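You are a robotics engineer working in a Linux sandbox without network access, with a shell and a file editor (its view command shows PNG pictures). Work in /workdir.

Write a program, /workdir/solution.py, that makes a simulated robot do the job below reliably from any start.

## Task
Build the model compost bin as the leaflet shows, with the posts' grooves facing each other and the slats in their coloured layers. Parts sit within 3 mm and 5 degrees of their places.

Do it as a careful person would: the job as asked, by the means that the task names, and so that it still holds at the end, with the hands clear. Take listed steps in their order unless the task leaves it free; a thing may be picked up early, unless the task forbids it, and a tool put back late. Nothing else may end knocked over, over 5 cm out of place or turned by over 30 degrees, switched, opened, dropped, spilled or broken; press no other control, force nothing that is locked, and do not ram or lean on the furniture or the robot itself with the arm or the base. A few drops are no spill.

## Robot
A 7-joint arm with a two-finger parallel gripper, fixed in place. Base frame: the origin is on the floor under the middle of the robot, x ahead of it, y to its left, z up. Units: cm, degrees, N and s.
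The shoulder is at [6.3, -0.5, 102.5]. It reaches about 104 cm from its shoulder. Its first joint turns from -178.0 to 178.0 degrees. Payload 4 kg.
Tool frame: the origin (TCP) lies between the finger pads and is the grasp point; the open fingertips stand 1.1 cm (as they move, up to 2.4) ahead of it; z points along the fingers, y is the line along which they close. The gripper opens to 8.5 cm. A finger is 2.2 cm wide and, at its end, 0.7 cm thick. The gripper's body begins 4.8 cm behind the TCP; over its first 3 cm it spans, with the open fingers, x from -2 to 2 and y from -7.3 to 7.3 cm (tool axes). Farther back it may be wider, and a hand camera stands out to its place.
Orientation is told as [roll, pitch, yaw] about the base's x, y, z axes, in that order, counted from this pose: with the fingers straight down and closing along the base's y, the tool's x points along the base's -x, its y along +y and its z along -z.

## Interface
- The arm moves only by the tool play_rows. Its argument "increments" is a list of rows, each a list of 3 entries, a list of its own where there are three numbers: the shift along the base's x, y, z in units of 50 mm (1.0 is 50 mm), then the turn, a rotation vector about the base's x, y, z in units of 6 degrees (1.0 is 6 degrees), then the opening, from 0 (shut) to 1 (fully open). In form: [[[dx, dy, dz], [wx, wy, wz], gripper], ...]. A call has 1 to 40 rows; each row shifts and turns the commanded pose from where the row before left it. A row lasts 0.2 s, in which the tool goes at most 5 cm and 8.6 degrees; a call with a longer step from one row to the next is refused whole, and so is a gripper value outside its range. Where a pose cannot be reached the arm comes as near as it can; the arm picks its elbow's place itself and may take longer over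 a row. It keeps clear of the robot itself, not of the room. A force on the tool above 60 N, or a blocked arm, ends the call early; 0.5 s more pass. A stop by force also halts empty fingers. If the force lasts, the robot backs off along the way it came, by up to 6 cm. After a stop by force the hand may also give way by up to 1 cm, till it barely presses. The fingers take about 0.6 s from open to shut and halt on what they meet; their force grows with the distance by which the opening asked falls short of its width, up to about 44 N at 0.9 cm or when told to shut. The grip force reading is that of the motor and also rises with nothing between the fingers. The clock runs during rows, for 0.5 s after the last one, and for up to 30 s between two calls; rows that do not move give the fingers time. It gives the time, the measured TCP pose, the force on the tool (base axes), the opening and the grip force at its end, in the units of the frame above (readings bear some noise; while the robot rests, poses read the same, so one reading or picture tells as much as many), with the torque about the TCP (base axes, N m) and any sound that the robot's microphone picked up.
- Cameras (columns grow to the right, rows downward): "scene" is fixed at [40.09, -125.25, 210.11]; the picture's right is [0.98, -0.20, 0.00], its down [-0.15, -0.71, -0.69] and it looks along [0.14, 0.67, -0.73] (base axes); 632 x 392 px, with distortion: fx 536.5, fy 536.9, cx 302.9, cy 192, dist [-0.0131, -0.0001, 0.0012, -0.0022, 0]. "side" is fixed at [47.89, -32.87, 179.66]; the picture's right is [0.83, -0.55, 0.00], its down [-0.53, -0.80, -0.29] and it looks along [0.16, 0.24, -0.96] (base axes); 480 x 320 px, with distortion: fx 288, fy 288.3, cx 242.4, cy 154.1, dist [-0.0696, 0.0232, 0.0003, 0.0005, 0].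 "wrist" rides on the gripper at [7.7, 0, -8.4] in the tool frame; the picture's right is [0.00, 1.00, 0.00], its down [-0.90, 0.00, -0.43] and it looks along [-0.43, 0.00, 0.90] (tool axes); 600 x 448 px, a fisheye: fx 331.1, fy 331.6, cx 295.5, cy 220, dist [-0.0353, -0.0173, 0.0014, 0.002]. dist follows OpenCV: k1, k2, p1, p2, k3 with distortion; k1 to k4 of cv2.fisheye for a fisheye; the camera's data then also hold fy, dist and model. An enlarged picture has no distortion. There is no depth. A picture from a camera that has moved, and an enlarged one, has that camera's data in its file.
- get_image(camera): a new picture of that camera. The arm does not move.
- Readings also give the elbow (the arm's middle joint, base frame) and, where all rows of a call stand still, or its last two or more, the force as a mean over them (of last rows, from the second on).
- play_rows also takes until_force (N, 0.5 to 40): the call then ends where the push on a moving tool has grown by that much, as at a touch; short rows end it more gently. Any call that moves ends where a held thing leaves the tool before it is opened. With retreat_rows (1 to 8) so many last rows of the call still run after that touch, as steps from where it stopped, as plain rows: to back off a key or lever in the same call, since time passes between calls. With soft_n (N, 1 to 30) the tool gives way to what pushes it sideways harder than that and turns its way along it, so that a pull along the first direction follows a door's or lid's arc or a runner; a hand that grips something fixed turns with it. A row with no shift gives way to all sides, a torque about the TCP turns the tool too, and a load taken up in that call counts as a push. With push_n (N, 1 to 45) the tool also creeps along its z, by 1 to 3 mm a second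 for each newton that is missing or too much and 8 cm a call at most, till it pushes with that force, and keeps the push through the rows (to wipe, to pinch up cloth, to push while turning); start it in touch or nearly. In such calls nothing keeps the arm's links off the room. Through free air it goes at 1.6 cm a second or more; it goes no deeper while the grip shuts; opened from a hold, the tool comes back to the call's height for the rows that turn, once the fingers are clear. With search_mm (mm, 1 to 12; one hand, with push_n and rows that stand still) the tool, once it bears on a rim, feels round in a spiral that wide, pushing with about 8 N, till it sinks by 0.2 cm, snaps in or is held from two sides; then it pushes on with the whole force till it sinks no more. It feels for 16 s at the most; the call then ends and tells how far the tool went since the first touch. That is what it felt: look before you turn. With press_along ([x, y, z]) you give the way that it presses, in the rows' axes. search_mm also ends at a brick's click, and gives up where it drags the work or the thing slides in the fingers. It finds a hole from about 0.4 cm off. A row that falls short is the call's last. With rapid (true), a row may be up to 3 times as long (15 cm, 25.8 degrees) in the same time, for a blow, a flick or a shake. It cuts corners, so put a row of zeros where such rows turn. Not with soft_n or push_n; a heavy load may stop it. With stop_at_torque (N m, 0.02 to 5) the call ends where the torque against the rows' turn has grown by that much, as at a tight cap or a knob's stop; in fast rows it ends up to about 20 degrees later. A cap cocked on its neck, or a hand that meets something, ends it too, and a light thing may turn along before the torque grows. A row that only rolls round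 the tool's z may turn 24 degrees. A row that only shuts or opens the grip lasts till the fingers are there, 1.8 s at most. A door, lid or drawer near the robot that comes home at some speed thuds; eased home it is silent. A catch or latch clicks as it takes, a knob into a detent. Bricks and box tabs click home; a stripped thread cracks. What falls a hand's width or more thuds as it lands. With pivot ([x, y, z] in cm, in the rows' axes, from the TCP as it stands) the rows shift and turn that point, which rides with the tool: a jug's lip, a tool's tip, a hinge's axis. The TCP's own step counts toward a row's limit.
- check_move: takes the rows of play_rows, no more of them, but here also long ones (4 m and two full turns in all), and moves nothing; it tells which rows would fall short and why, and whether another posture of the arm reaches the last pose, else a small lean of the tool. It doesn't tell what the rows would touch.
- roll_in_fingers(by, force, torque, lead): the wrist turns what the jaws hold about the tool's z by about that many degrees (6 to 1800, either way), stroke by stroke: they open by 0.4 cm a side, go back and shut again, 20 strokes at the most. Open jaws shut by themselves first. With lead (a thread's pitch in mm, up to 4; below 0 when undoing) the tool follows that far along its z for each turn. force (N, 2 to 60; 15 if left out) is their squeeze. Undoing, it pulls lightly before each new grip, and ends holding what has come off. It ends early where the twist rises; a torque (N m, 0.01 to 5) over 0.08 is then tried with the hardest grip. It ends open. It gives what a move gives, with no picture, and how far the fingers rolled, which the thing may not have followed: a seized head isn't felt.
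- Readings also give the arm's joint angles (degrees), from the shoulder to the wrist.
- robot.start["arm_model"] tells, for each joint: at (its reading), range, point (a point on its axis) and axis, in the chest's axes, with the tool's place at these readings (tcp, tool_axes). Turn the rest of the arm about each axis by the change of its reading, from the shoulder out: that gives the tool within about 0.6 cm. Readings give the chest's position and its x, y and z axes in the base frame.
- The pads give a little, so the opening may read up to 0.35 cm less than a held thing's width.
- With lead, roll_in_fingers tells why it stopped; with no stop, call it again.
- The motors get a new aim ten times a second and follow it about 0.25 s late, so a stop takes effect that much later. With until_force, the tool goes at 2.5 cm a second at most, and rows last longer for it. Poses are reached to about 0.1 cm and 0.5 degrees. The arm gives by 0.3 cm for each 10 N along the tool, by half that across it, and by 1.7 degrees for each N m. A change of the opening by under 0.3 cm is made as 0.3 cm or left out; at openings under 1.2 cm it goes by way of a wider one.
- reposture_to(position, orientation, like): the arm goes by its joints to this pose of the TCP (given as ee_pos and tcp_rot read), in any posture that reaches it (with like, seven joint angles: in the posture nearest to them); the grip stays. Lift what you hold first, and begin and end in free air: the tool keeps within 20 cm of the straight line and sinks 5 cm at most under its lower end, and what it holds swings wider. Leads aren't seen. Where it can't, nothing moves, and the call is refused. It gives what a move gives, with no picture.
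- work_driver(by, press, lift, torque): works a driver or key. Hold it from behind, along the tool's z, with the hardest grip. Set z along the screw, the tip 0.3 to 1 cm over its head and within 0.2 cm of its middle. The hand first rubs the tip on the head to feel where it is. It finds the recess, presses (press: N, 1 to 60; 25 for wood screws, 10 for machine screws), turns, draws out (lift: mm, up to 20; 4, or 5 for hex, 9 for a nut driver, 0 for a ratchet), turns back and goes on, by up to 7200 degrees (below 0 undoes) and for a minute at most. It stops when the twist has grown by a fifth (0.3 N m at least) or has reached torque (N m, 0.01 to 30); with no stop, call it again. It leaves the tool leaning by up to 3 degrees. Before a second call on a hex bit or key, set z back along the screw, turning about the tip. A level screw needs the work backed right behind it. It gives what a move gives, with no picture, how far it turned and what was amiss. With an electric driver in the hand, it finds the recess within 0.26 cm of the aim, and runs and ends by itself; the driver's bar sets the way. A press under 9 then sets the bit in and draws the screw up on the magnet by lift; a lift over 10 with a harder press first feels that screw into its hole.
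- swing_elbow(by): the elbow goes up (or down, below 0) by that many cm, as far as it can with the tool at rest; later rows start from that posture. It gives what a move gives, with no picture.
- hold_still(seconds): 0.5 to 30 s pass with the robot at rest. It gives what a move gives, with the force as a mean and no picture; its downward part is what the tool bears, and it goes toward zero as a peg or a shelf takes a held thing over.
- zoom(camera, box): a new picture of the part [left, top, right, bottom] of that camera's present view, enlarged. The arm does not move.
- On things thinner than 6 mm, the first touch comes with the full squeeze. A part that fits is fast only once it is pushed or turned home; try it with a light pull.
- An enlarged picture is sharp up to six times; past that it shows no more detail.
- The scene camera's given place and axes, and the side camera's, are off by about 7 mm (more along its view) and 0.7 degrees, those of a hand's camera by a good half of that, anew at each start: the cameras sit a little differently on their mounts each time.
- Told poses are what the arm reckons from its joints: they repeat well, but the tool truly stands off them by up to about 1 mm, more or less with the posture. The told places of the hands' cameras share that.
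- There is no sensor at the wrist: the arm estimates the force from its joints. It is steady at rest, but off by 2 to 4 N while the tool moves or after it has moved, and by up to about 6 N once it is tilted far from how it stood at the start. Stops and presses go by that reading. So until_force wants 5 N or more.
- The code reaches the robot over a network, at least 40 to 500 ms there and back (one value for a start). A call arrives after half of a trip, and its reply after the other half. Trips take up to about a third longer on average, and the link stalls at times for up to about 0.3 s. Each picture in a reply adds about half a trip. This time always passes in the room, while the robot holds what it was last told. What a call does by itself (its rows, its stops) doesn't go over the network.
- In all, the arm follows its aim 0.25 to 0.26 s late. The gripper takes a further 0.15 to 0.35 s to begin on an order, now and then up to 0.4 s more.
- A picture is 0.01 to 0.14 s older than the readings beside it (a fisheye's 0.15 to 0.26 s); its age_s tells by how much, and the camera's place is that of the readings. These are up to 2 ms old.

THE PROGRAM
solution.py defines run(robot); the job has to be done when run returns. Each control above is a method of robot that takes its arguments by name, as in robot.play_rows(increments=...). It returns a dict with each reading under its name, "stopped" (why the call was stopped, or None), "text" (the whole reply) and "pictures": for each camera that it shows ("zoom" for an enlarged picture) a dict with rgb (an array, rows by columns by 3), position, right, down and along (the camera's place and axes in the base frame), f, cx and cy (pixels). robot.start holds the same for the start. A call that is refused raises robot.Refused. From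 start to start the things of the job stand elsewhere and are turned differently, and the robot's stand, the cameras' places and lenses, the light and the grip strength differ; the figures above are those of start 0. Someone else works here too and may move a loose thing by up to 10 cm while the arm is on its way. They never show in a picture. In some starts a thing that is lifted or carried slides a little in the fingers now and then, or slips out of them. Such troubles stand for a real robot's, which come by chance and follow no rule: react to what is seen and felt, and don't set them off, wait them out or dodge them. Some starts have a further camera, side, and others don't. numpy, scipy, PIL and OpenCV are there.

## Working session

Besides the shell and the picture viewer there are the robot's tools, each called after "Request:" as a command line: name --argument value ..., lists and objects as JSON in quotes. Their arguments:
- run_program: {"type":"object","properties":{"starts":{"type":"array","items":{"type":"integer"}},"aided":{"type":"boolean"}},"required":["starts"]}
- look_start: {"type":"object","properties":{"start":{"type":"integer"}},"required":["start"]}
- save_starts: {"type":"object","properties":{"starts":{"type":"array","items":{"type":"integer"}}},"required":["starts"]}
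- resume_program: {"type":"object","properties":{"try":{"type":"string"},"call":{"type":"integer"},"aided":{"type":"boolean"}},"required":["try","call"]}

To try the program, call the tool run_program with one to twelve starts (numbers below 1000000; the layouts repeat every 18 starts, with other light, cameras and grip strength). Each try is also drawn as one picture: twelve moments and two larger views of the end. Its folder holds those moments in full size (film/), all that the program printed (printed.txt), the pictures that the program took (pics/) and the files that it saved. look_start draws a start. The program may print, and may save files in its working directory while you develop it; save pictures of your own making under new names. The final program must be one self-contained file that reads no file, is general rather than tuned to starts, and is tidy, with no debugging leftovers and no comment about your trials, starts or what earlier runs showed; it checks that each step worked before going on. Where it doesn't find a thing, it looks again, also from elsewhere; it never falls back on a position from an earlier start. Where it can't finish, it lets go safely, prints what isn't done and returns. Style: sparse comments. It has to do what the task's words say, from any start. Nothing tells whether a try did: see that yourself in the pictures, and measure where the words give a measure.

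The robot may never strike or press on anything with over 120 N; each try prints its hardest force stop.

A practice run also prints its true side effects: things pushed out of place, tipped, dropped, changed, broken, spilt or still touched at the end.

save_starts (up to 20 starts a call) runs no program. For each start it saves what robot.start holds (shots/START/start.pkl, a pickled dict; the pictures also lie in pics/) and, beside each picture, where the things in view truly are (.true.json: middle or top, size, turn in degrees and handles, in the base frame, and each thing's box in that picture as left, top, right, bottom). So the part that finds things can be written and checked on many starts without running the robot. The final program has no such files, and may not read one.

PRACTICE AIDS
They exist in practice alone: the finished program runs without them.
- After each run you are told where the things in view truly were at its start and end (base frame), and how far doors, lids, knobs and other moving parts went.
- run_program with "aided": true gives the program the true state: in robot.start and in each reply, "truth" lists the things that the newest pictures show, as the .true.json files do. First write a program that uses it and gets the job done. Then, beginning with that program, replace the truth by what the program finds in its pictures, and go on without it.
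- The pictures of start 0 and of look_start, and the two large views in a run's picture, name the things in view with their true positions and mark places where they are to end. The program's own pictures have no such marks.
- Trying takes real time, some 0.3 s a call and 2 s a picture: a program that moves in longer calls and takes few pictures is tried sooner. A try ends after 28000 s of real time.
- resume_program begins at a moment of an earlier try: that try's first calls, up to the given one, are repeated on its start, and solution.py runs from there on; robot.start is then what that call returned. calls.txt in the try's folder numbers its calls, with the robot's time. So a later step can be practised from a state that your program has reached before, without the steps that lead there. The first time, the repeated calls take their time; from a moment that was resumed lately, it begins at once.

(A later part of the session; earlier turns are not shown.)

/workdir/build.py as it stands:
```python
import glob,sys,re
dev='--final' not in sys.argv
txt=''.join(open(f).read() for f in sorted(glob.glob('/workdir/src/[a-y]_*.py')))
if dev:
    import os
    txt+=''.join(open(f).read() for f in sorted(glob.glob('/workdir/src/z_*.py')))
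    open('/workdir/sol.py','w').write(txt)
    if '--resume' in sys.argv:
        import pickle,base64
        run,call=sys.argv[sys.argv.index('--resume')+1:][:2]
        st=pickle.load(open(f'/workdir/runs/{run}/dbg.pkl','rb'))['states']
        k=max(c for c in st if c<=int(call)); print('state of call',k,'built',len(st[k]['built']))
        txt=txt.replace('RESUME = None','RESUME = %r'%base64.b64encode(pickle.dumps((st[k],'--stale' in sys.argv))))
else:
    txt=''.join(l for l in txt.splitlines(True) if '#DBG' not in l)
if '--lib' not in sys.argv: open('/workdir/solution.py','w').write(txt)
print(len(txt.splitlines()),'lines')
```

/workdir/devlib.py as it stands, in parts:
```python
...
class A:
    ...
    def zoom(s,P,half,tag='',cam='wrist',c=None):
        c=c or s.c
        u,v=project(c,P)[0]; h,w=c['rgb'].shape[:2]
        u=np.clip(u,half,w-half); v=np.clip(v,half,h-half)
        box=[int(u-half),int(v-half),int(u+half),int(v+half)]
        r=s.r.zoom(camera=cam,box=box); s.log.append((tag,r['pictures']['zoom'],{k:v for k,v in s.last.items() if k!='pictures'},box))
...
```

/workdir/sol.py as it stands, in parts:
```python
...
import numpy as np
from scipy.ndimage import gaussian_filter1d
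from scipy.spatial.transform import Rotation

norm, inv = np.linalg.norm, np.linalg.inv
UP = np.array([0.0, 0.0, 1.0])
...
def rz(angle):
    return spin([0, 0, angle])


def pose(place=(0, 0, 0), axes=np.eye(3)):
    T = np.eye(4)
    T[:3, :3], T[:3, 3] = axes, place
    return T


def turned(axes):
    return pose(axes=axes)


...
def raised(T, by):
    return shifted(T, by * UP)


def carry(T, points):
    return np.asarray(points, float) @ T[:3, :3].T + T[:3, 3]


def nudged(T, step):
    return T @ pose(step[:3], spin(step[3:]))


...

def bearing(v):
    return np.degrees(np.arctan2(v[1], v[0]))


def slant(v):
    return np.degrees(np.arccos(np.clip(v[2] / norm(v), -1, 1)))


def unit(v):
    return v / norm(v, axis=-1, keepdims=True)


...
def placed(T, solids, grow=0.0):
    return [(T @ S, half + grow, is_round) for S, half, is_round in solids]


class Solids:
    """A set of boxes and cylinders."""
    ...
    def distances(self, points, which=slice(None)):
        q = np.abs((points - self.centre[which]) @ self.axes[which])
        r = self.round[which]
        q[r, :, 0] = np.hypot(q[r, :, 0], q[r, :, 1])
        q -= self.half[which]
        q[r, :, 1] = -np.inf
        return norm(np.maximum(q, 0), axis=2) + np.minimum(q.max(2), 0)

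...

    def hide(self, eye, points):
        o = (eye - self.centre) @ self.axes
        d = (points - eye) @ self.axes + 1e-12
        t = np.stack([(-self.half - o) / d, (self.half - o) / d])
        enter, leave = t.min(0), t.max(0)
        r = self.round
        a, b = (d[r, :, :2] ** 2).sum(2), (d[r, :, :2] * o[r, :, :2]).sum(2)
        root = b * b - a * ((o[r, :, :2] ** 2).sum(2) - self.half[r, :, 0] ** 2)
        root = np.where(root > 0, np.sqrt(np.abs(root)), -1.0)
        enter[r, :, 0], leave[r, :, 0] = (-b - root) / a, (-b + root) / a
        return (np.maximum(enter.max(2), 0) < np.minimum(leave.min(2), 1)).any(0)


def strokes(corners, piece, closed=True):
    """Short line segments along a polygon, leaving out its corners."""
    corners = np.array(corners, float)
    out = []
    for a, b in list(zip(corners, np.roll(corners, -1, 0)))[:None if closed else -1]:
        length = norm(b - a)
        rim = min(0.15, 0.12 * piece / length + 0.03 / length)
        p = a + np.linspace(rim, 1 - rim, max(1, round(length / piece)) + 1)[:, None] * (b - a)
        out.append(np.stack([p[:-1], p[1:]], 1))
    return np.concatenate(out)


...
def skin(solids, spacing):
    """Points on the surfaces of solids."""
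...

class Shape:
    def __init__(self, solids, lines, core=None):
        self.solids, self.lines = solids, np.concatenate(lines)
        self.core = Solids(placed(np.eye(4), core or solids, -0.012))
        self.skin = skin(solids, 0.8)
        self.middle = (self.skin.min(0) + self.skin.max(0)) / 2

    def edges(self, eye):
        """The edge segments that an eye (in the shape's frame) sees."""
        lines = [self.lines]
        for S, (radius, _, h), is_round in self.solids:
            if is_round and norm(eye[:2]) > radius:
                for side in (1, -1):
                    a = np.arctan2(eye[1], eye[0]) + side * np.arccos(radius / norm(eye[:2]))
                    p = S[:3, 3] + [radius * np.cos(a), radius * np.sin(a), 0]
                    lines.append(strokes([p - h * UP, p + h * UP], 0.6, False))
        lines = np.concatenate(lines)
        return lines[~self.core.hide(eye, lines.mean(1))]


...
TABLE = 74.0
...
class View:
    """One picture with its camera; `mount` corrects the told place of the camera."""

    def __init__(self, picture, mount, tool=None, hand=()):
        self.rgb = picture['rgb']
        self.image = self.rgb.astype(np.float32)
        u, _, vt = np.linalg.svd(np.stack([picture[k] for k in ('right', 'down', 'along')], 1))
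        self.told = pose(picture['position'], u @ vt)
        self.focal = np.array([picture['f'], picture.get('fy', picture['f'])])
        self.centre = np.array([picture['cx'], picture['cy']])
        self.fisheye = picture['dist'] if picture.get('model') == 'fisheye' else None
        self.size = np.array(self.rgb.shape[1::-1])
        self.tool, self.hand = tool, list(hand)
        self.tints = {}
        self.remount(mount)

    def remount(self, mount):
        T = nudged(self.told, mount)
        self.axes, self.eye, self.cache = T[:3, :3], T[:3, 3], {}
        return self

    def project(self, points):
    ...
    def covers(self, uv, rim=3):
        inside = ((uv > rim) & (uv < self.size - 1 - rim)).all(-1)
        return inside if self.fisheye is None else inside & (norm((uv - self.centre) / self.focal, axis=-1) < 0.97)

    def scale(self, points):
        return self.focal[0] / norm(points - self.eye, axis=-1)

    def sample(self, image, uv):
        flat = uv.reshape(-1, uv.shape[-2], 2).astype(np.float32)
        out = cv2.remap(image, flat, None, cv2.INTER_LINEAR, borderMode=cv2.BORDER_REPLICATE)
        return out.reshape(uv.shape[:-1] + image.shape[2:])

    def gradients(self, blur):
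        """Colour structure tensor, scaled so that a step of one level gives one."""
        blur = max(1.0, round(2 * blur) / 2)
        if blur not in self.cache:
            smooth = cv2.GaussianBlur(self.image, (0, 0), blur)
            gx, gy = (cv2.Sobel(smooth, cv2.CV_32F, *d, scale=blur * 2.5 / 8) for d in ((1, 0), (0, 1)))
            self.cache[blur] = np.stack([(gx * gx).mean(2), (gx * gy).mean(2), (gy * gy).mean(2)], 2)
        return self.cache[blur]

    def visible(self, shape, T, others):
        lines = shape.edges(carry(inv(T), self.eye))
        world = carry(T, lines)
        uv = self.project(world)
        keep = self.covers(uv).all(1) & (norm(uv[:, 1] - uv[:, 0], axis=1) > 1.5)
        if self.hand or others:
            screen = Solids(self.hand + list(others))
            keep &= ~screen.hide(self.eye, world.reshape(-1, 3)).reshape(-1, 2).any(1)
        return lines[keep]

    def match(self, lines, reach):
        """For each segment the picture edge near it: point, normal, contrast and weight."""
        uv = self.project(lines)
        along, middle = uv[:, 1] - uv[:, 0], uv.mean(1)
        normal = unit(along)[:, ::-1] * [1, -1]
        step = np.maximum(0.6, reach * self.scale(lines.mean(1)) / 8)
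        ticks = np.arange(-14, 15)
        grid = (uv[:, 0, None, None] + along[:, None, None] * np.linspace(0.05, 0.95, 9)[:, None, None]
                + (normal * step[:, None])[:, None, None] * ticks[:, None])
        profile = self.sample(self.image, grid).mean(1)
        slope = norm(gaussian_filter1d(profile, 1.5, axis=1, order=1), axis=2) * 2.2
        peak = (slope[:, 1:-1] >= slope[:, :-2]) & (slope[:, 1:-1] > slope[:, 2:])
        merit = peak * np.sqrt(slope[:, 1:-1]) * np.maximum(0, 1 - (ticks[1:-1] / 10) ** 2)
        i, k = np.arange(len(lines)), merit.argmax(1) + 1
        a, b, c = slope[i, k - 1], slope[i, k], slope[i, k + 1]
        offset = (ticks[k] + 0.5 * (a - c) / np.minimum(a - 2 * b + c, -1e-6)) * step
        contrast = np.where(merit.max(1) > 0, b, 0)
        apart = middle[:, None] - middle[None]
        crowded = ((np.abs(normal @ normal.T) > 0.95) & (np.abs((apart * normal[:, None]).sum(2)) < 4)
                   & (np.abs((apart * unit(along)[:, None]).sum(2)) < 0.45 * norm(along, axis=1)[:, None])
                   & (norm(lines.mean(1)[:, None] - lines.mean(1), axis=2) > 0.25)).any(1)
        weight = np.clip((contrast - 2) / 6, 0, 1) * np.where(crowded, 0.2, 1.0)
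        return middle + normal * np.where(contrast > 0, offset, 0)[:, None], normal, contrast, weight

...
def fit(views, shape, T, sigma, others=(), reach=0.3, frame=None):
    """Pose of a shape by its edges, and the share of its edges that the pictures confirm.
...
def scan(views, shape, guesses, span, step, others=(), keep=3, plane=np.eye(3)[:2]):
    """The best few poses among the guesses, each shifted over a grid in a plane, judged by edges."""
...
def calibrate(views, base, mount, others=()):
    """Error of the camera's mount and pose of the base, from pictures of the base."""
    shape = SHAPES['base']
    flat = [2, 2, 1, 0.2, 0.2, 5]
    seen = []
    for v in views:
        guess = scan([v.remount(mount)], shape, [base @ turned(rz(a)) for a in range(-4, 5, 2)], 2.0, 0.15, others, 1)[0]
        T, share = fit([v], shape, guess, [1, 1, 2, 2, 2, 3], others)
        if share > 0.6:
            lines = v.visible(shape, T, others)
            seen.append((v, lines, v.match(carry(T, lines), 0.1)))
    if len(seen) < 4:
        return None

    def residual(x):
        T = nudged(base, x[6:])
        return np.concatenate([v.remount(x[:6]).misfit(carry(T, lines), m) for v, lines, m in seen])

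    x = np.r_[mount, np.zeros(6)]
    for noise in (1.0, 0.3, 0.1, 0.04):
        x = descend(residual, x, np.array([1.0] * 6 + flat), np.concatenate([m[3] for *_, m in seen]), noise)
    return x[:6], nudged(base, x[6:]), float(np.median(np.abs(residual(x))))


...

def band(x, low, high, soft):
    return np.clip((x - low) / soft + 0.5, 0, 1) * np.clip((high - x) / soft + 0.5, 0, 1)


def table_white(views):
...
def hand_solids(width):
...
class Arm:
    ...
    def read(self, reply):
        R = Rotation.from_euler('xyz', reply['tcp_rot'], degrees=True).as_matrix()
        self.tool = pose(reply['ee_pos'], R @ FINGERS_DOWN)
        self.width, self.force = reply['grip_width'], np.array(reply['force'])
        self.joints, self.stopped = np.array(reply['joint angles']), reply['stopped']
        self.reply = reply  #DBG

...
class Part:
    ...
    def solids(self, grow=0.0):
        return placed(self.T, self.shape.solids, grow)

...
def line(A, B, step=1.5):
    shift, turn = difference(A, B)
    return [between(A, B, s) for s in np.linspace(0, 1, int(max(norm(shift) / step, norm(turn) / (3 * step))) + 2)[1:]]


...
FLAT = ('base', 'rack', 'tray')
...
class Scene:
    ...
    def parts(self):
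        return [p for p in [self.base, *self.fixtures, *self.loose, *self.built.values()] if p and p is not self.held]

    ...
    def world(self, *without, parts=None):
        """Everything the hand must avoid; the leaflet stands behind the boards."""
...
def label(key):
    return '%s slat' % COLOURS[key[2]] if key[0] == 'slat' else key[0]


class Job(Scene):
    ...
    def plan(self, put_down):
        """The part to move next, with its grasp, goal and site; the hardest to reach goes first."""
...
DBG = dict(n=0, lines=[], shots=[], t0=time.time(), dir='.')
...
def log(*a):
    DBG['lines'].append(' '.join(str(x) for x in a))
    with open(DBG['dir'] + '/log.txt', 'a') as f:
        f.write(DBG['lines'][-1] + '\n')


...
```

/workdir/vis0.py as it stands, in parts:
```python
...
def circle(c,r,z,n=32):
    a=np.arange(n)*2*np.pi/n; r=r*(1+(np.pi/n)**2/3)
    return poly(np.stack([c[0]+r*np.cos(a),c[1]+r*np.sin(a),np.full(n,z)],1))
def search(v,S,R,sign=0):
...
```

View /workdir/view/a.jpg

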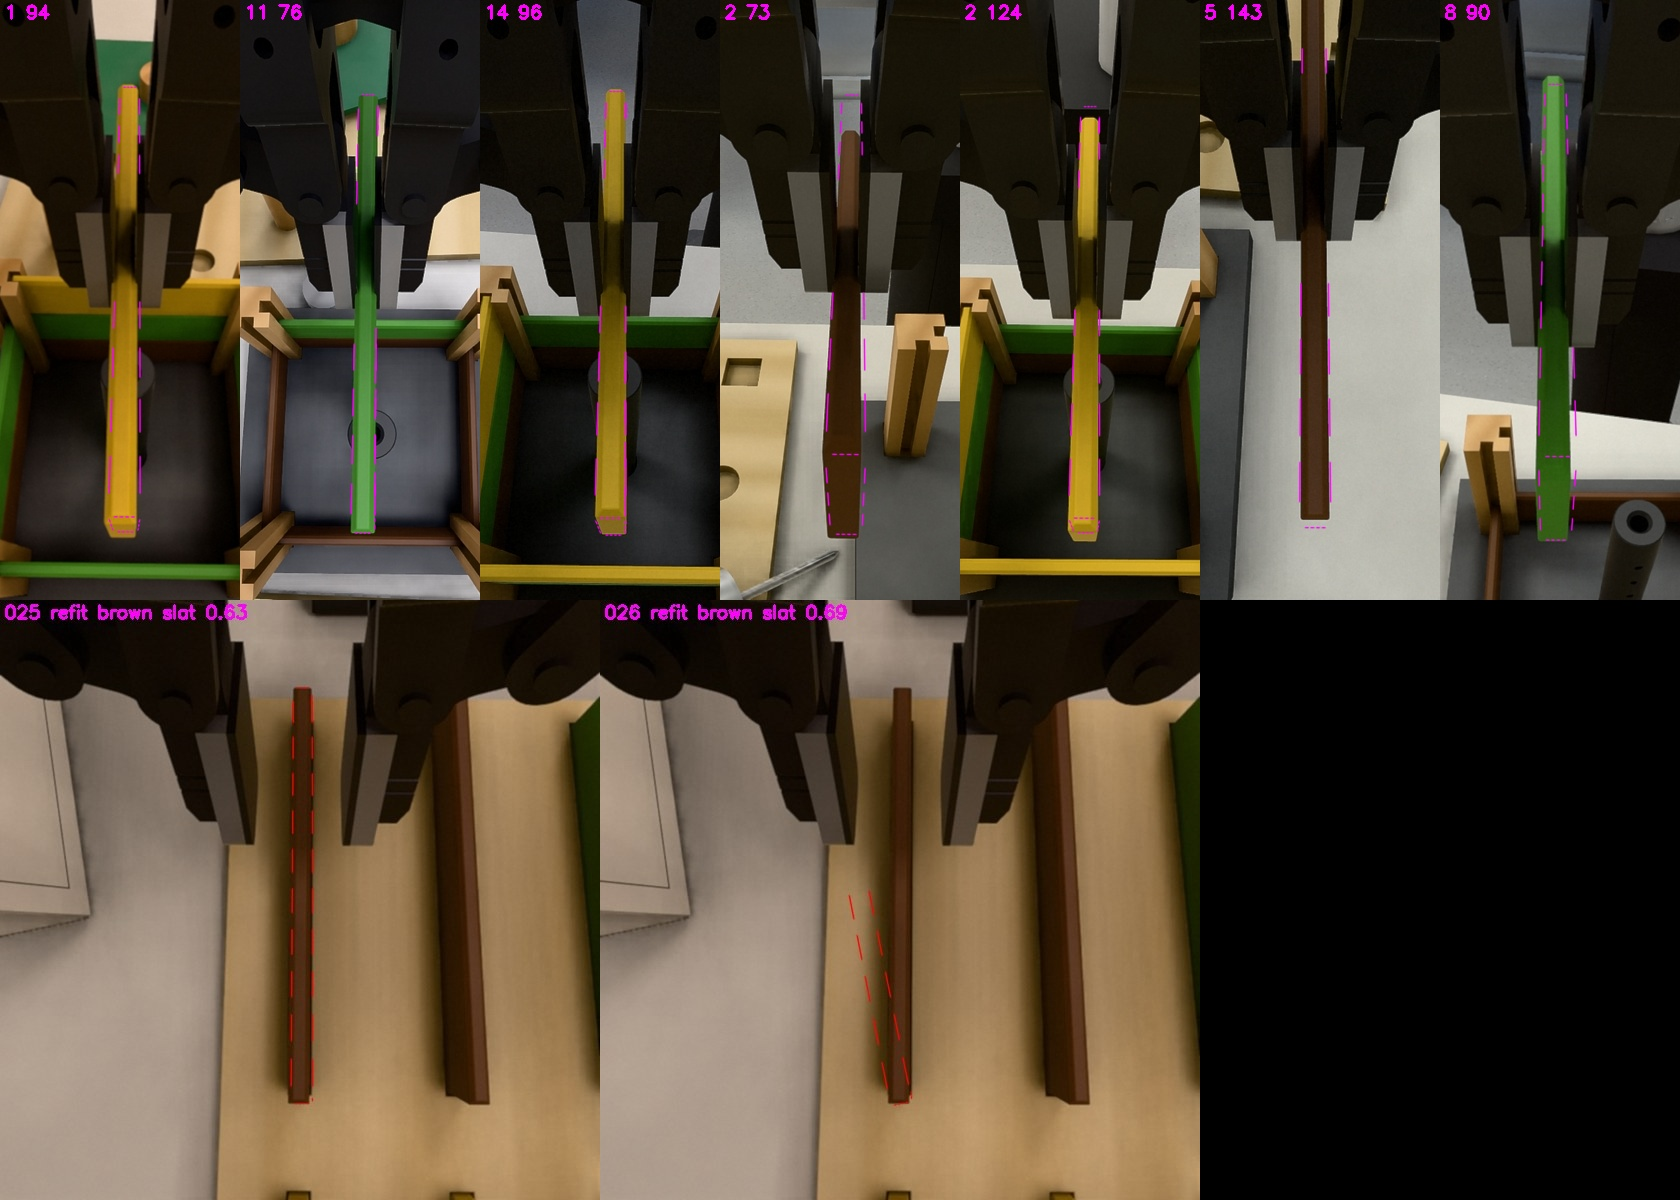

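```bash
cd /workdir
python - <<'E'
import glob,re,numpy as np
np.set_printoptions(precision=2,suppress=True,linewidth=200)
from collections import defaultdict
P=defaultdict(list);C=defaultdict(list);L=defaultdict(list)
for f in sorted(glob.glob('runs/015_start*/log.txt')):
    for l in open(f):
        if l.startswith('=='): kind=re.search(r'(post|tube|slat|lid|thermometer) \[',l)[1]; site=not l.startswith('== None')
        if l.startswith('  placed') and site: P[kind].append(np.array(l[l.index('[')+1:l.index(']')].split(),float))
        if l.startswith('  closed'): C[kind].append([float(x) for x in l.split()[1:3]])
        if l.startswith('  lowered') and site and float(l.split()[2])<0.9: L[kind].append(float(l.split()[2]))
for k in P:
    a=np.abs(P[k]); print(k,len(a),'rms',np.sqrt((a**2).mean(0)),'max',a.max(0),'z mean %.2f'%np.mean(P[k],0)[2],'lowered',np.percentile(L[k],[0,10,50,90,100]),'width',np.percentile(np.array(C[k])[:,0],[0,50,100]),'force',np.percentile(np.array(C[k])[:,1],[0,50,100]))
E
python - <<'E'
import cv2,numpy as np,glob
fs=sorted(glob.glob('/workdir/runs/015_start8/pics/*zoom.png'))
im=cv2.imread('/workdir/runs/015_start8/f006.jpg')
a=[cv2.imread(f) for f in fs[26:30]]
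print([x.shape for x in a])
cv2.imwrite('/workdir/view/a.jpg',np.hstack([cv2.resize(x,(600,600)) for x in a[:3]]))
E
```

```text
post 39 rms [0.03 0.02 0.05 0.1  0.07 0.21] max [0.07 0.05 0.12 0.19 0.21 0.44] z mean 0.04 lowered [0.   0.02 0.08 0.12 0.36] width [2.39 2.4  2.45] force [20.5 28.9 43.1]
tube 9 rms [0.04 0.05 0.06 0.15 0.12 0.02] max [0.05 0.1  0.1  0.31 0.3  0.04] z mean 0.06 lowered [-0.06 -0.    0.03  0.07  0.08] width [2.15 2.16 2.21] force [21.1 28.8 43.2]
slat 90 rms [0.05 0.05 0.11 0.07 0.07 0.15] max [0.3  0.3  0.27 0.35 0.56 0.38] z mean 0.06 lowered [-0.13 -0.07 -0.01  0.06  0.66] width [0.59 0.59 0.61] force [19.2 27.5 42.1]
lid 5 rms [0.04 0.03 0.03 0.17 0.1  0.34] max [0.05 0.04 0.04 0.24 0.19 0.5 ] z mean -0.03 lowered [-0.04 -0.03 -0.01  0.    0.  ] width [4.25 4.25 4.4 ] force [20.3 28.1 42.6]
thermometer 2 rms [0.05 0.07 0.03 0.18 0.12 0.01] max [0.06 0.1  0.03 0.26 0.14 0.01] z mean 0.03 lowered [0.04 0.04 0.04 0.04 0.04] width [0.48 3.55 3.6 ] force [20.3 28.7 42.4]
[(600, 600, 3), (600, 600, 3), (600, 600, 3), (600, 600, 3)]
```

```bash
cd /workdir && cp -r src src_v1 && python - <<'E'
s=open('src/a_geom.py').read()
s=s.replace('''from scipy.ndimage import gaussian_filter1d
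from scipy.spatial''','''from scipy import ndimage, optimize, sparse
from scipy.sparse.csgraph import dijkstra
from scipy.spatial''')
s=s.replace('''def bearing(v):
    return np.degrees(np.arctan2(v[1], v[0]))


def slant(v):
    return np.degrees(np.arccos(np.clip(v[2] / norm(v), -1, 1)))
''','''def bearing(v):
    return np.degrees(np.arctan2(v[..., 1], v[..., 0]))


def slant(v):
    return np.degrees(np.arctan2(np.hypot(v[..., 0], v[..., 1]), v[..., 2]))
''')
old=s[s.index("    def hide(self, eye, points):"):s.index("def strokes(")]
s=s.replace(old,'''    def hit(self, origins, ways):
        """How far along each way, in its own lengths, the first solid lies."""
        origins, ways = np.broadcast_arrays(origins, ways)
        if len(ways) > 3000:
            return np.concatenate([self.hit(origins[k:k + 3000], ways[k:k + 3000]) for k in range(0, len(ways), 3000)])
        o, d = (origins - self.centre) @ self.axes, ways @ self.axes + 1e-12
        first, second = (-self.half - o) / d, (self.half - o) / d
        enter, leave = np.minimum(first, second), np.maximum(first, second)
        r = self.round
        a, b = (d[r, :, :2] ** 2).sum(2), (d[r, :, :2] * o[r, :, :2]).sum(2)
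        root = b * b - a * ((o[r, :, :2] ** 2).sum(2) - self.half[r, :, 0] ** 2)
        root = np.where(root > 0, np.sqrt(np.abs(root)), -1.0)
        enter[r, :, 0], leave[r, :, 0] = (-b - root) / a, (-b + root) / a
        enter = np.maximum(enter.max(2), 0)
        return np.where(enter < leave.min(2), enter, np.inf).min(0)

    def hide(self, eye, points):
        return self.hit(eye, points - eye) < 1


''')
s=s.replace('''class Shape:
    def __init__(self, solids, lines, core=None):
        self.solids, self.lines = solids, np.concatenate(lines)
        self.core = Solids(placed(np.eye(4), core or solids, -0.012))
        self.skin = skin(solids, 0.8)
        self.middle = (self.skin.min(0) + self.skin.max(0)) / 2
''','''def patches(solid, count=450):
    """Points on a solid, and their normals scaled by the area that each stands for."""
    S, half, is_round = solid
    cells = np.maximum(2, np.round(half * np.sqrt(count / 2 / (half @ np.roll(half, 1))))).astype(int)
    ticks = [((np.arange(n) + 0.5) / n * 2 - 1) * h for n, h in zip(cells, half)]
    points, normals = [], []
    for axis, side in itertools.product(range(3), (-1, 1)):
        p = np.array(list(itertools.product(*[[side * half[k]] if k == axis else ticks[k] for k in range(3)])))
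        normal = np.tile(side * np.eye(3)[axis], (len(p), 1))
        if is_round:
            p[:, :2] *= (np.abs(p[:, :2]).max(1) / (norm(p[:, :2], axis=1) + 1e-9))[:, None]
            normal = np.pi / 4 * (normal if axis == 2 else unit(p * [1, 1, 0]))
        points.append(carry(S, p))
        normals.append(normal * 4 * half.prod() / half[axis] / len(p))
    return np.concatenate(points), np.concatenate(normals)


class Shape:
    def __init__(self, solids, lines, core=None):
        self.solids, self.lines = solids, np.concatenate(lines)
        self.core = Solids(placed(np.eye(4), core or solids, -0.012))
        self.skin = skin(solids, 0.8)
        self.middle = (self.skin.min(0) + self.skin.max(0)) / 2
        self.points, self.normals = patches(solids[0])

    def facets(self, T, eye):
        """Surface points in pose T, and the area that each shows to an eye."""
        points = carry(T, self.points)
        return points, np.maximum(0, (self.normals @ T[:3, :3].T * unit(eye - points)).sum(1))
''')
open('src/a_geom.py','w').write(s)

s=open('src/b_vision.py').read()
s=s.replace("gaussian_filter1d(","ndimage.gaussian_filter1d(")
s=s.replace("def __init__(self, picture, mount, tool=None, hand=()):","def __init__(self, picture, mount, hand=(), white=None):")
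s=s.replace("""        self.tool, self.hand = tool, list(hand)
        self.tints = {}
""","""        self.hand, self.white, self.tensor = list(hand), white, (None, None)
""")
s=s.replace("self.axes, self.eye, self.cache = T[:3, :3], T[:3, 3], {}","self.axes, self.eye, self.plans = T[:3, :3], T[:3, 3], {}")
s=s.replace("""        if blur not in self.cache:
""","""        if blur != self.tensor[0]:
""").replace("""            self.cache[blur] = np.stack([(gx * gx).mean(2), (gx * gy).mean(2), (gy * gy).mean(2)], 2)
        return self.cache[blur]
""","""            self.tensor = blur, np.stack([(gx * gx).mean(2), (gx * gy).mean(2), (gy * gy).mean(2)], 2)
        return self.tensor[1]
""")
s=s.replace("""        if self.hand or others:
            screen = Solids(self.hand + list(others))
            keep &= ~screen.hide(self.eye, world.reshape(-1, 3)).reshape(-1, 2).any(1)
        return lines[keep]
""","""        return lines[keep & ~Solids(self.hand + list(others)).hide(self.eye, world.reshape(-1, 3)).reshape(-1, 2).any(1)]
""")
s=s.replace("""        guess = scan([v.remount(mount)], shape, [base @ turned(rz(a)) for a in range(-4, 5, 2)], 2.0, 0.15, others, 1)[0]
        T, share = fit([v], shape, guess, [1, 1, 2, 2, 2, 3], others)
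""","""        guesses = [raised(base, h) @ turned(rz(a)) for a in range(-4, 5, 2) for h in (-2, -1, 0, 1, 2)]
        guesses = scan([v.remount(mount)], shape, guesses, 2.0, 0.15, others)
        T, share = max((fit([v], shape, S, [1, 1, 2, 2, 2, 3], others) for S in guesses), key=lambda f: f[1])
""")
open('src/b_vision.py','w').write(s)
E
cat > src/c_detect.py <<'E'


# ---------------------------------------------------------------- finding things by colour

CELL = 0.2
GROUND = np.stack(np.meshgrid(np.arange(24, 96, CELL), np.arange(-80, 64, CELL), [0.0], indexing='ij'), -1)[:, :, 0]


def band(x, low, high, soft):
    return np.clip((x - low) / soft + 0.5, 0, 1) * np.clip((high - x) / soft + 0.5, 0, 1)


def table_white(views):
    samples = []
    for v in views:
        uv = v.project(GROUND[60:300:4, 50:620:4] + TABLE * UP)
        samples.append(v.sample(v.image, uv)[v.covers(uv)])
    table = np.concatenate(samples)
    level = table.min(1)
    return np.median(table[(level >= np.percentile(level, 70)) & (level <= np.percentile(level, 92))], 0)


def tint(view, material):
    """How well each pixel matches a material, judged against the white of the table."""
    grain = float(np.clip(view.focal[0] / 500, 1, 2.5))
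    r, g, b = cv2.split((cv2.GaussianBlur(view.image, (0, 0), 0.7 * grain) + 2) / (view.white + 2))
    red, blue = np.log(r / g), np.log(b / g)
    if material == 'tube':
        return band(r - g, -0.04, 0.05, 0.02) * band(g - b, -1, 0.11, 0.03) * band(g, -1, 0.29, 0.06)
    reds, blues, greens = MATERIALS[material]
    match = band(red, *reds) * band(blue, *blues) * band(g, *greens)
    if material != 'steel':
        return match
    busy = np.hypot(cv2.Sobel(g, -1, 1, 0), cv2.Sobel(g, -1, 0, 1)) * grain
    return cv2.blur(cv2.erode(match, np.ones((3, 3))) * np.clip(busy / 0.3 - 0.3, 0, 1), (int(7 * grain),) * 2).clip(0, 1)


# Ranges, with their softness, of log(red / green), log(blue / green) and green.
MATERIALS = {
    'base': ((-0.1, 0.1, 0.06), (-0.14, 0.18, 0.08), (0.26, 0.62, 0.08)),
    'steel': ((-0.1, 0.1, 0.06), (-0.14, 0.18, 0.08), (0.3, 2, 0.1)),
    'wood': ((0.05, 0.21, 0.05), (-0.55, -0.16, 0.08), (0.5, 2, 0.1)),
    'post': ((0.21, 0.55, 0.05), (-1.2, -0.25, 0.1), (0.2, 2, 0.1)),
    'lid': ((-3, -0.3, 0.1), (-0.62, 0.1, 0.1), (-1, 2, 0.1)),
    'brown': ((0.24, 0.75, 0.08), (-4, 1, 0.1), (-1, 0.38, 0.08)),
    'green': ((-0.8, -0.12, 0.1), (-4, -0.55, 0.1), (-1, 2, 0.1)),
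    'yellow': ((0.04, 0.34, 0.08), (-4, -0.7, 0.15), (0.36, 2, 0.08)),
}


def colour_share(views, material, shape, T, others):
    """The share of a shape's visible surface that has the material's colour."""
    matching, total = 0.0, 0.5
    for v in views:
        points, area = shape.facets(T, v.eye)
        uv = v.project(points)
        area = area * (v.covers(uv) & ~Solids(v.hand + list(others)).hide(v.eye, points))
        matching, total = matching + area @ v.sample(tint(v, material), uv), total + area.sum()
    return matching / total


def unobstructed(view, z, solids):
    """The coarse cells of a plane in whose direction the picture shows none of the solids."""
    points = GROUND[1::3, 1::3] + z * UP
    free = view.covers(view.project(points), 8)
    free[free] = ~Solids(solids).hide(view.eye, view.eye + 1.5 * (points[free] - view.eye))
    return cv2.erode(free.astype(np.float32), np.ones((3, 3)))


def plan_view(views, material, heights, known=()):
    """Map of a material over the table: where the pictures agree on it at the given heights."""
    total = weight = 1e-4
    for v in views:
        match = np.sqrt(tint(v, material))
        for z in heights:
            if z not in v.plans:
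                points = GROUND[1::3, 1::3] + z * UP
                sharpness = np.minimum(v.scale(points) / 6, 2.0) ** 3
                v.plans[z] = v.project(points).astype(np.float32), (unobstructed(v, z, v.hand) * sharpness).astype(np.float32)
            uv, w = v.plans[z]
            uv, w = (cv2.resize(a, GROUND.shape[1::-1]) for a in (uv, w * unobstructed(v, z, known) if known else w))
            total, weight = total + w * v.sample(match, uv), weight + w
    return ((total / (weight + 0.05)) ** 2).astype(np.float32)


def peaks(plan, half, yaws, count, least=0.2, contrast=0.8):
    """Places and turns at which a rectangle of the given half size stands out in a map."""
    n = int((np.hypot(*half) + 1) / CELL) + 2
    offsets = np.stack(np.meshgrid(*[np.arange(-n, n + 1) * CELL] * 2, indexing='ij'), -1)
    score, turn = np.full(plan.shape, -1.0), np.zeros(plan.shape)
    for yaw in yaws:
        out = (np.abs(offsets @ rz(yaw)[:2, :2]) - half).max(-1)
        inside, around = band(out, -99, 0, CELL), band(out, 0, 1, CELL)
        match = cv2.filter2D(plan, -1, inside / inside.sum() - contrast * around / around.sum())
        score, turn = np.maximum(score, match), np.where(match > score, yaw, turn)
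    found = []
    while len(found) < count and score.max() > least:
        at = np.unravel_index(score.argmax(), score.shape)
        T = pose(GROUND[at], rz(turn[at]))
        found.append((T, float(score[at])))
        score[(np.abs(carry(inv(T), GROUND)[..., :2]) < 2 * np.array(half) + 0.6).all(-1)] = -1
    return found


def covered(view, solids):
    """The pixels of an enlarged picture that show one of the solids."""
    uv = np.stack(np.meshgrid(*[np.arange(2.5, n, 6) for n in view.size]), -1)
    rays = np.dstack([(uv - view.centre) / view.focal, np.ones(uv.shape[:2])]) @ view.axes.T
    hit = np.isfinite(Solids(solids).hit(view.eye, rays.reshape(-1, 3))).reshape(uv.shape[:2])
    return cv2.resize(hit.astype(np.float32), view.rgb.shape[1::-1])


def evidence(view, material, alike, screens):
    """For each pixel, how much it speaks for or against a thing of the material that is not yet known."""
    vote = tint(view, material) - 0.45
    vote = np.where(covered(view, view.hand + screens) > 0.2, np.maximum(vote, 0), vote) * (covered(view, view.hand + alike) < 0.2)
    vote[[0, -1]] = vote[:, [0, -1]] = 0
    return cv2.GaussianBlur(vote, (0, 0), 2.0)


def lump(views, votes, centre, world):
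    """Middle and long axis of the largest piece of free space near a centre that all pictures vote for."""
    ticks = np.arange(-11, 11.1, 0.4)
    grid = np.stack(np.meshgrid(ticks, ticks, np.arange(0.2, 20, 0.4), indexing='ij'), -1) + [*centre[:2], TABLE]
    opinions = np.array([v.sample(vote, v.project(grid)) for v, vote in zip(views, votes)])
    full = (np.maximum(opinions, 0) + 2 * np.minimum(opinions, 0)).sum(0) > 0.7
    full[full] = world.distances(grid[full]).min(0) > 0
    pieces, count = ndimage.label(full, np.ones((3, 3, 3)))
    points = grid[pieces == np.bincount(pieces.ravel())[1:].argmax() + 1] if count else []
    if len(points) < 20:
        return None
    return points.mean(0), np.linalg.eigh(np.cov(points.T))[1][:, 2]


def cover_best(views, votes, shape, T, floor):
    """The pose near T in which the shape's outlines hold the most votes, and their sum."""
    frame = pose(carry(T, shape.middle))
    rest = inv(frame) @ T

    def loss(x):
        S, total = nudged(frame, x) @ rest, 0.0
        for v, vote in zip(views, votes):
            points, area = shape.facets(S, v.eye)
            total -= (area * np.clip((points[:, 2] - floor) / 0.3 + 0.5, 0, 1)) @ v.sample(vote, v.project(points))
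        return total

    best = optimize.minimize(loss, np.zeros(6), method='Nelder-Mead', options=dict(
        initial_simplex=np.r_[np.zeros((1, 6)), np.diag([0.8, 0.8, -0.8, 12, 12, 12])], xatol=0.1, fatol=0.02, maxfev=450))
    return nudged(frame, best.x) @ rest, -best.fun
E
python - <<'E'
s=open('/workdir/src/c_detect.py').read()
m=s[s.index("# Ranges, with"):s.index("def colour_share")]
s=s.replace(m,'').replace("\n\n\ndef band(","\n"+m.rstrip()+"\n\n\ndef band(",1)
open('/workdir/src/c_detect.py','w').write(s)
E
python build.py --lib; cat > off.py <<'E'
from sol import *
import sol,glob,pickle,types
def load(run):
    d=pickle.load(open(f'/workdir/runs/{run}/dbg.pkl','rb'))
    files=[f for f in sorted(glob.glob(f'/workdir/runs/{run}/pics/*.png'),key=lambda f:int(f.split('/')[-1].split('_')[0])) if not f.split('/')[-1].startswith('000')]
    assert len(files)==len(d['shots']),(len(files),len(d['shots']))
    white=next(iter(d['states'].values()))['white'] if d['states'] else d.get('white')
    def view(k):
        shot,tool,width=d['shots'][k][:3]
        v=View(dict(shot,rgb=cv2.imread(files[k])[:,:,::-1].copy()),d['mount'],placed(tool,hand_solids(width),0.1),white)
        v.tool=tool; v.width=width
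        return v
    d['view']=view; d['files']=files; d['white']=white
    return d
def bare(d,survey=0):
    j=Job.__new__(Job); j.mount=d['mount']; j.camera=d['camera']; j.calibrated=True; j.white=d['white']
    j.base=None; j.fixtures=[]; j.loose=[]; j.built={}; j.held=j.grip=None; j.homes=[]; j.lost={}; j.unsure=False
    for kind,col,T in d['surveys'][survey]:
        p=Part(kind,T,col)
        if kind=='base': j.base=p
        elif kind in('rack','tray','holder'): j.fixtures.append(p)
        else: j.loose.append(p)
    return j
DBG['dir']='/workdir/view'
E
cat > t_tint.py <<'E'
from off import *
import sys
from collections import defaultdict
mats=['post','tube','lid','brown','green','yellow']
D=defaultdict(list)
for s in (1,2,3,4,5,7,8,10,11,14):
    d=load('015_start%d'%s); j=bare(d)
    fish=[k for k,x in enumerate(d['shots']) if x[0].get('model')=='fisheye']
    k0=[k for k in range(len(d['shots'])) if d['shots'][k][0].get('model')!='fisheye' and d['shots'][k][0]['f']<900]
    first=next(k for k in range(4,60) if all(i in k0 for i in range(k,k+8)) and abs(d['shots'][k][1][1,3]-j.fixtures[0].T[1,3])<14 and d['shots'][k][1][2,3]>100)
    for k in range(first,first+8):
        v=d['view'](k); r,g,b=cv2.split((cv2.GaussianBlur(v.image,(0,0),1)+2)/(v.white+2))
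        F=np.dstack([np.log(r/g),np.log(b/g),g])
        for p in j.parts():
            if p.kind=='thermometer': continue
            pts,ar=p.shape.facets(p.T,v.eye); uv=v.project(pts)
            scr=[x for q in j.parts() if q is not p for x in q.solids(0.3 if q.kind not in FLAT else 0.1)]
            ok=v.covers(uv)&~Solids(v.hand+scr).hide(v.eye,pts)&(ar>0.3*ar.max()*0.3)
            if ok.sum(): D[p.colour or p.kind].append(np.c_[v.sample(F,uv[ok][None])[0],np.full(ok.sum(),s)])
pickle.dump({k:np.concatenate(v) for k,v in D.items()},open('tints.pkl','wb'))
E
python t_tint.py && python - <<'E'
import pickle,numpy as np,cv2
D=pickle.load(open('/workdir/tints.pkl','rb'))
cols=dict(base=(128,128,128),rack=(120,200,230),tray=(120,200,230),holder=(0,120,255),post=(0,120,255),lid=(160,160,0),tube=(255,0,255),brown=(0,0,200),green=(0,220,0),yellow=(0,255,255))
im=np.zeros((700,1400,3),np.uint8)
rng=np.random.default_rng(0)
P=[(x,k) for k,v in D.items() for x in v[rng.integers(len(v),size=2500)]]
for i in rng.permutation(len(P)):
    (r,b,g,s),k=P[i]
    cv2.circle(im,(int(400+r*300),int(100-b*250)),1,cols[k],-1)
    cv2.circle(im,(int(1100+r*300),int(680-g*550)),1,cols[k],-1)
for t in np.arange(-1,1.01,0.2):
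    for o in (400,1100): cv2.putText(im,'%.1f'%t,(int(o+t*300)-10,695),0,0.35,(255,255,255)); cv2.line(im,(int(o+t*300),0),(int(o+t*300),685),(50,50,50))
for t in np.arange(-2.2,0.3,0.2): cv2.putText(im,'%.1f'%t,(5,int(100-t*250)),0,0.35,(255,255,255)); cv2.line(im,(40,int(100-t*250)),(700,int(100-t*250)),(50,50,50))
for t in np.arange(0,1.21,0.1): cv2.putText(im,'%.1f'%t,(720,int(680-t*550)),0,0.35,(255,255,255)); cv2.line(im,(750,int(680-t*550)),(1400,int(680-t*550)),(50,50,50))
cv2.imwrite('/workdir/view/a.png',im)
E
```

```text
1635 lines
```

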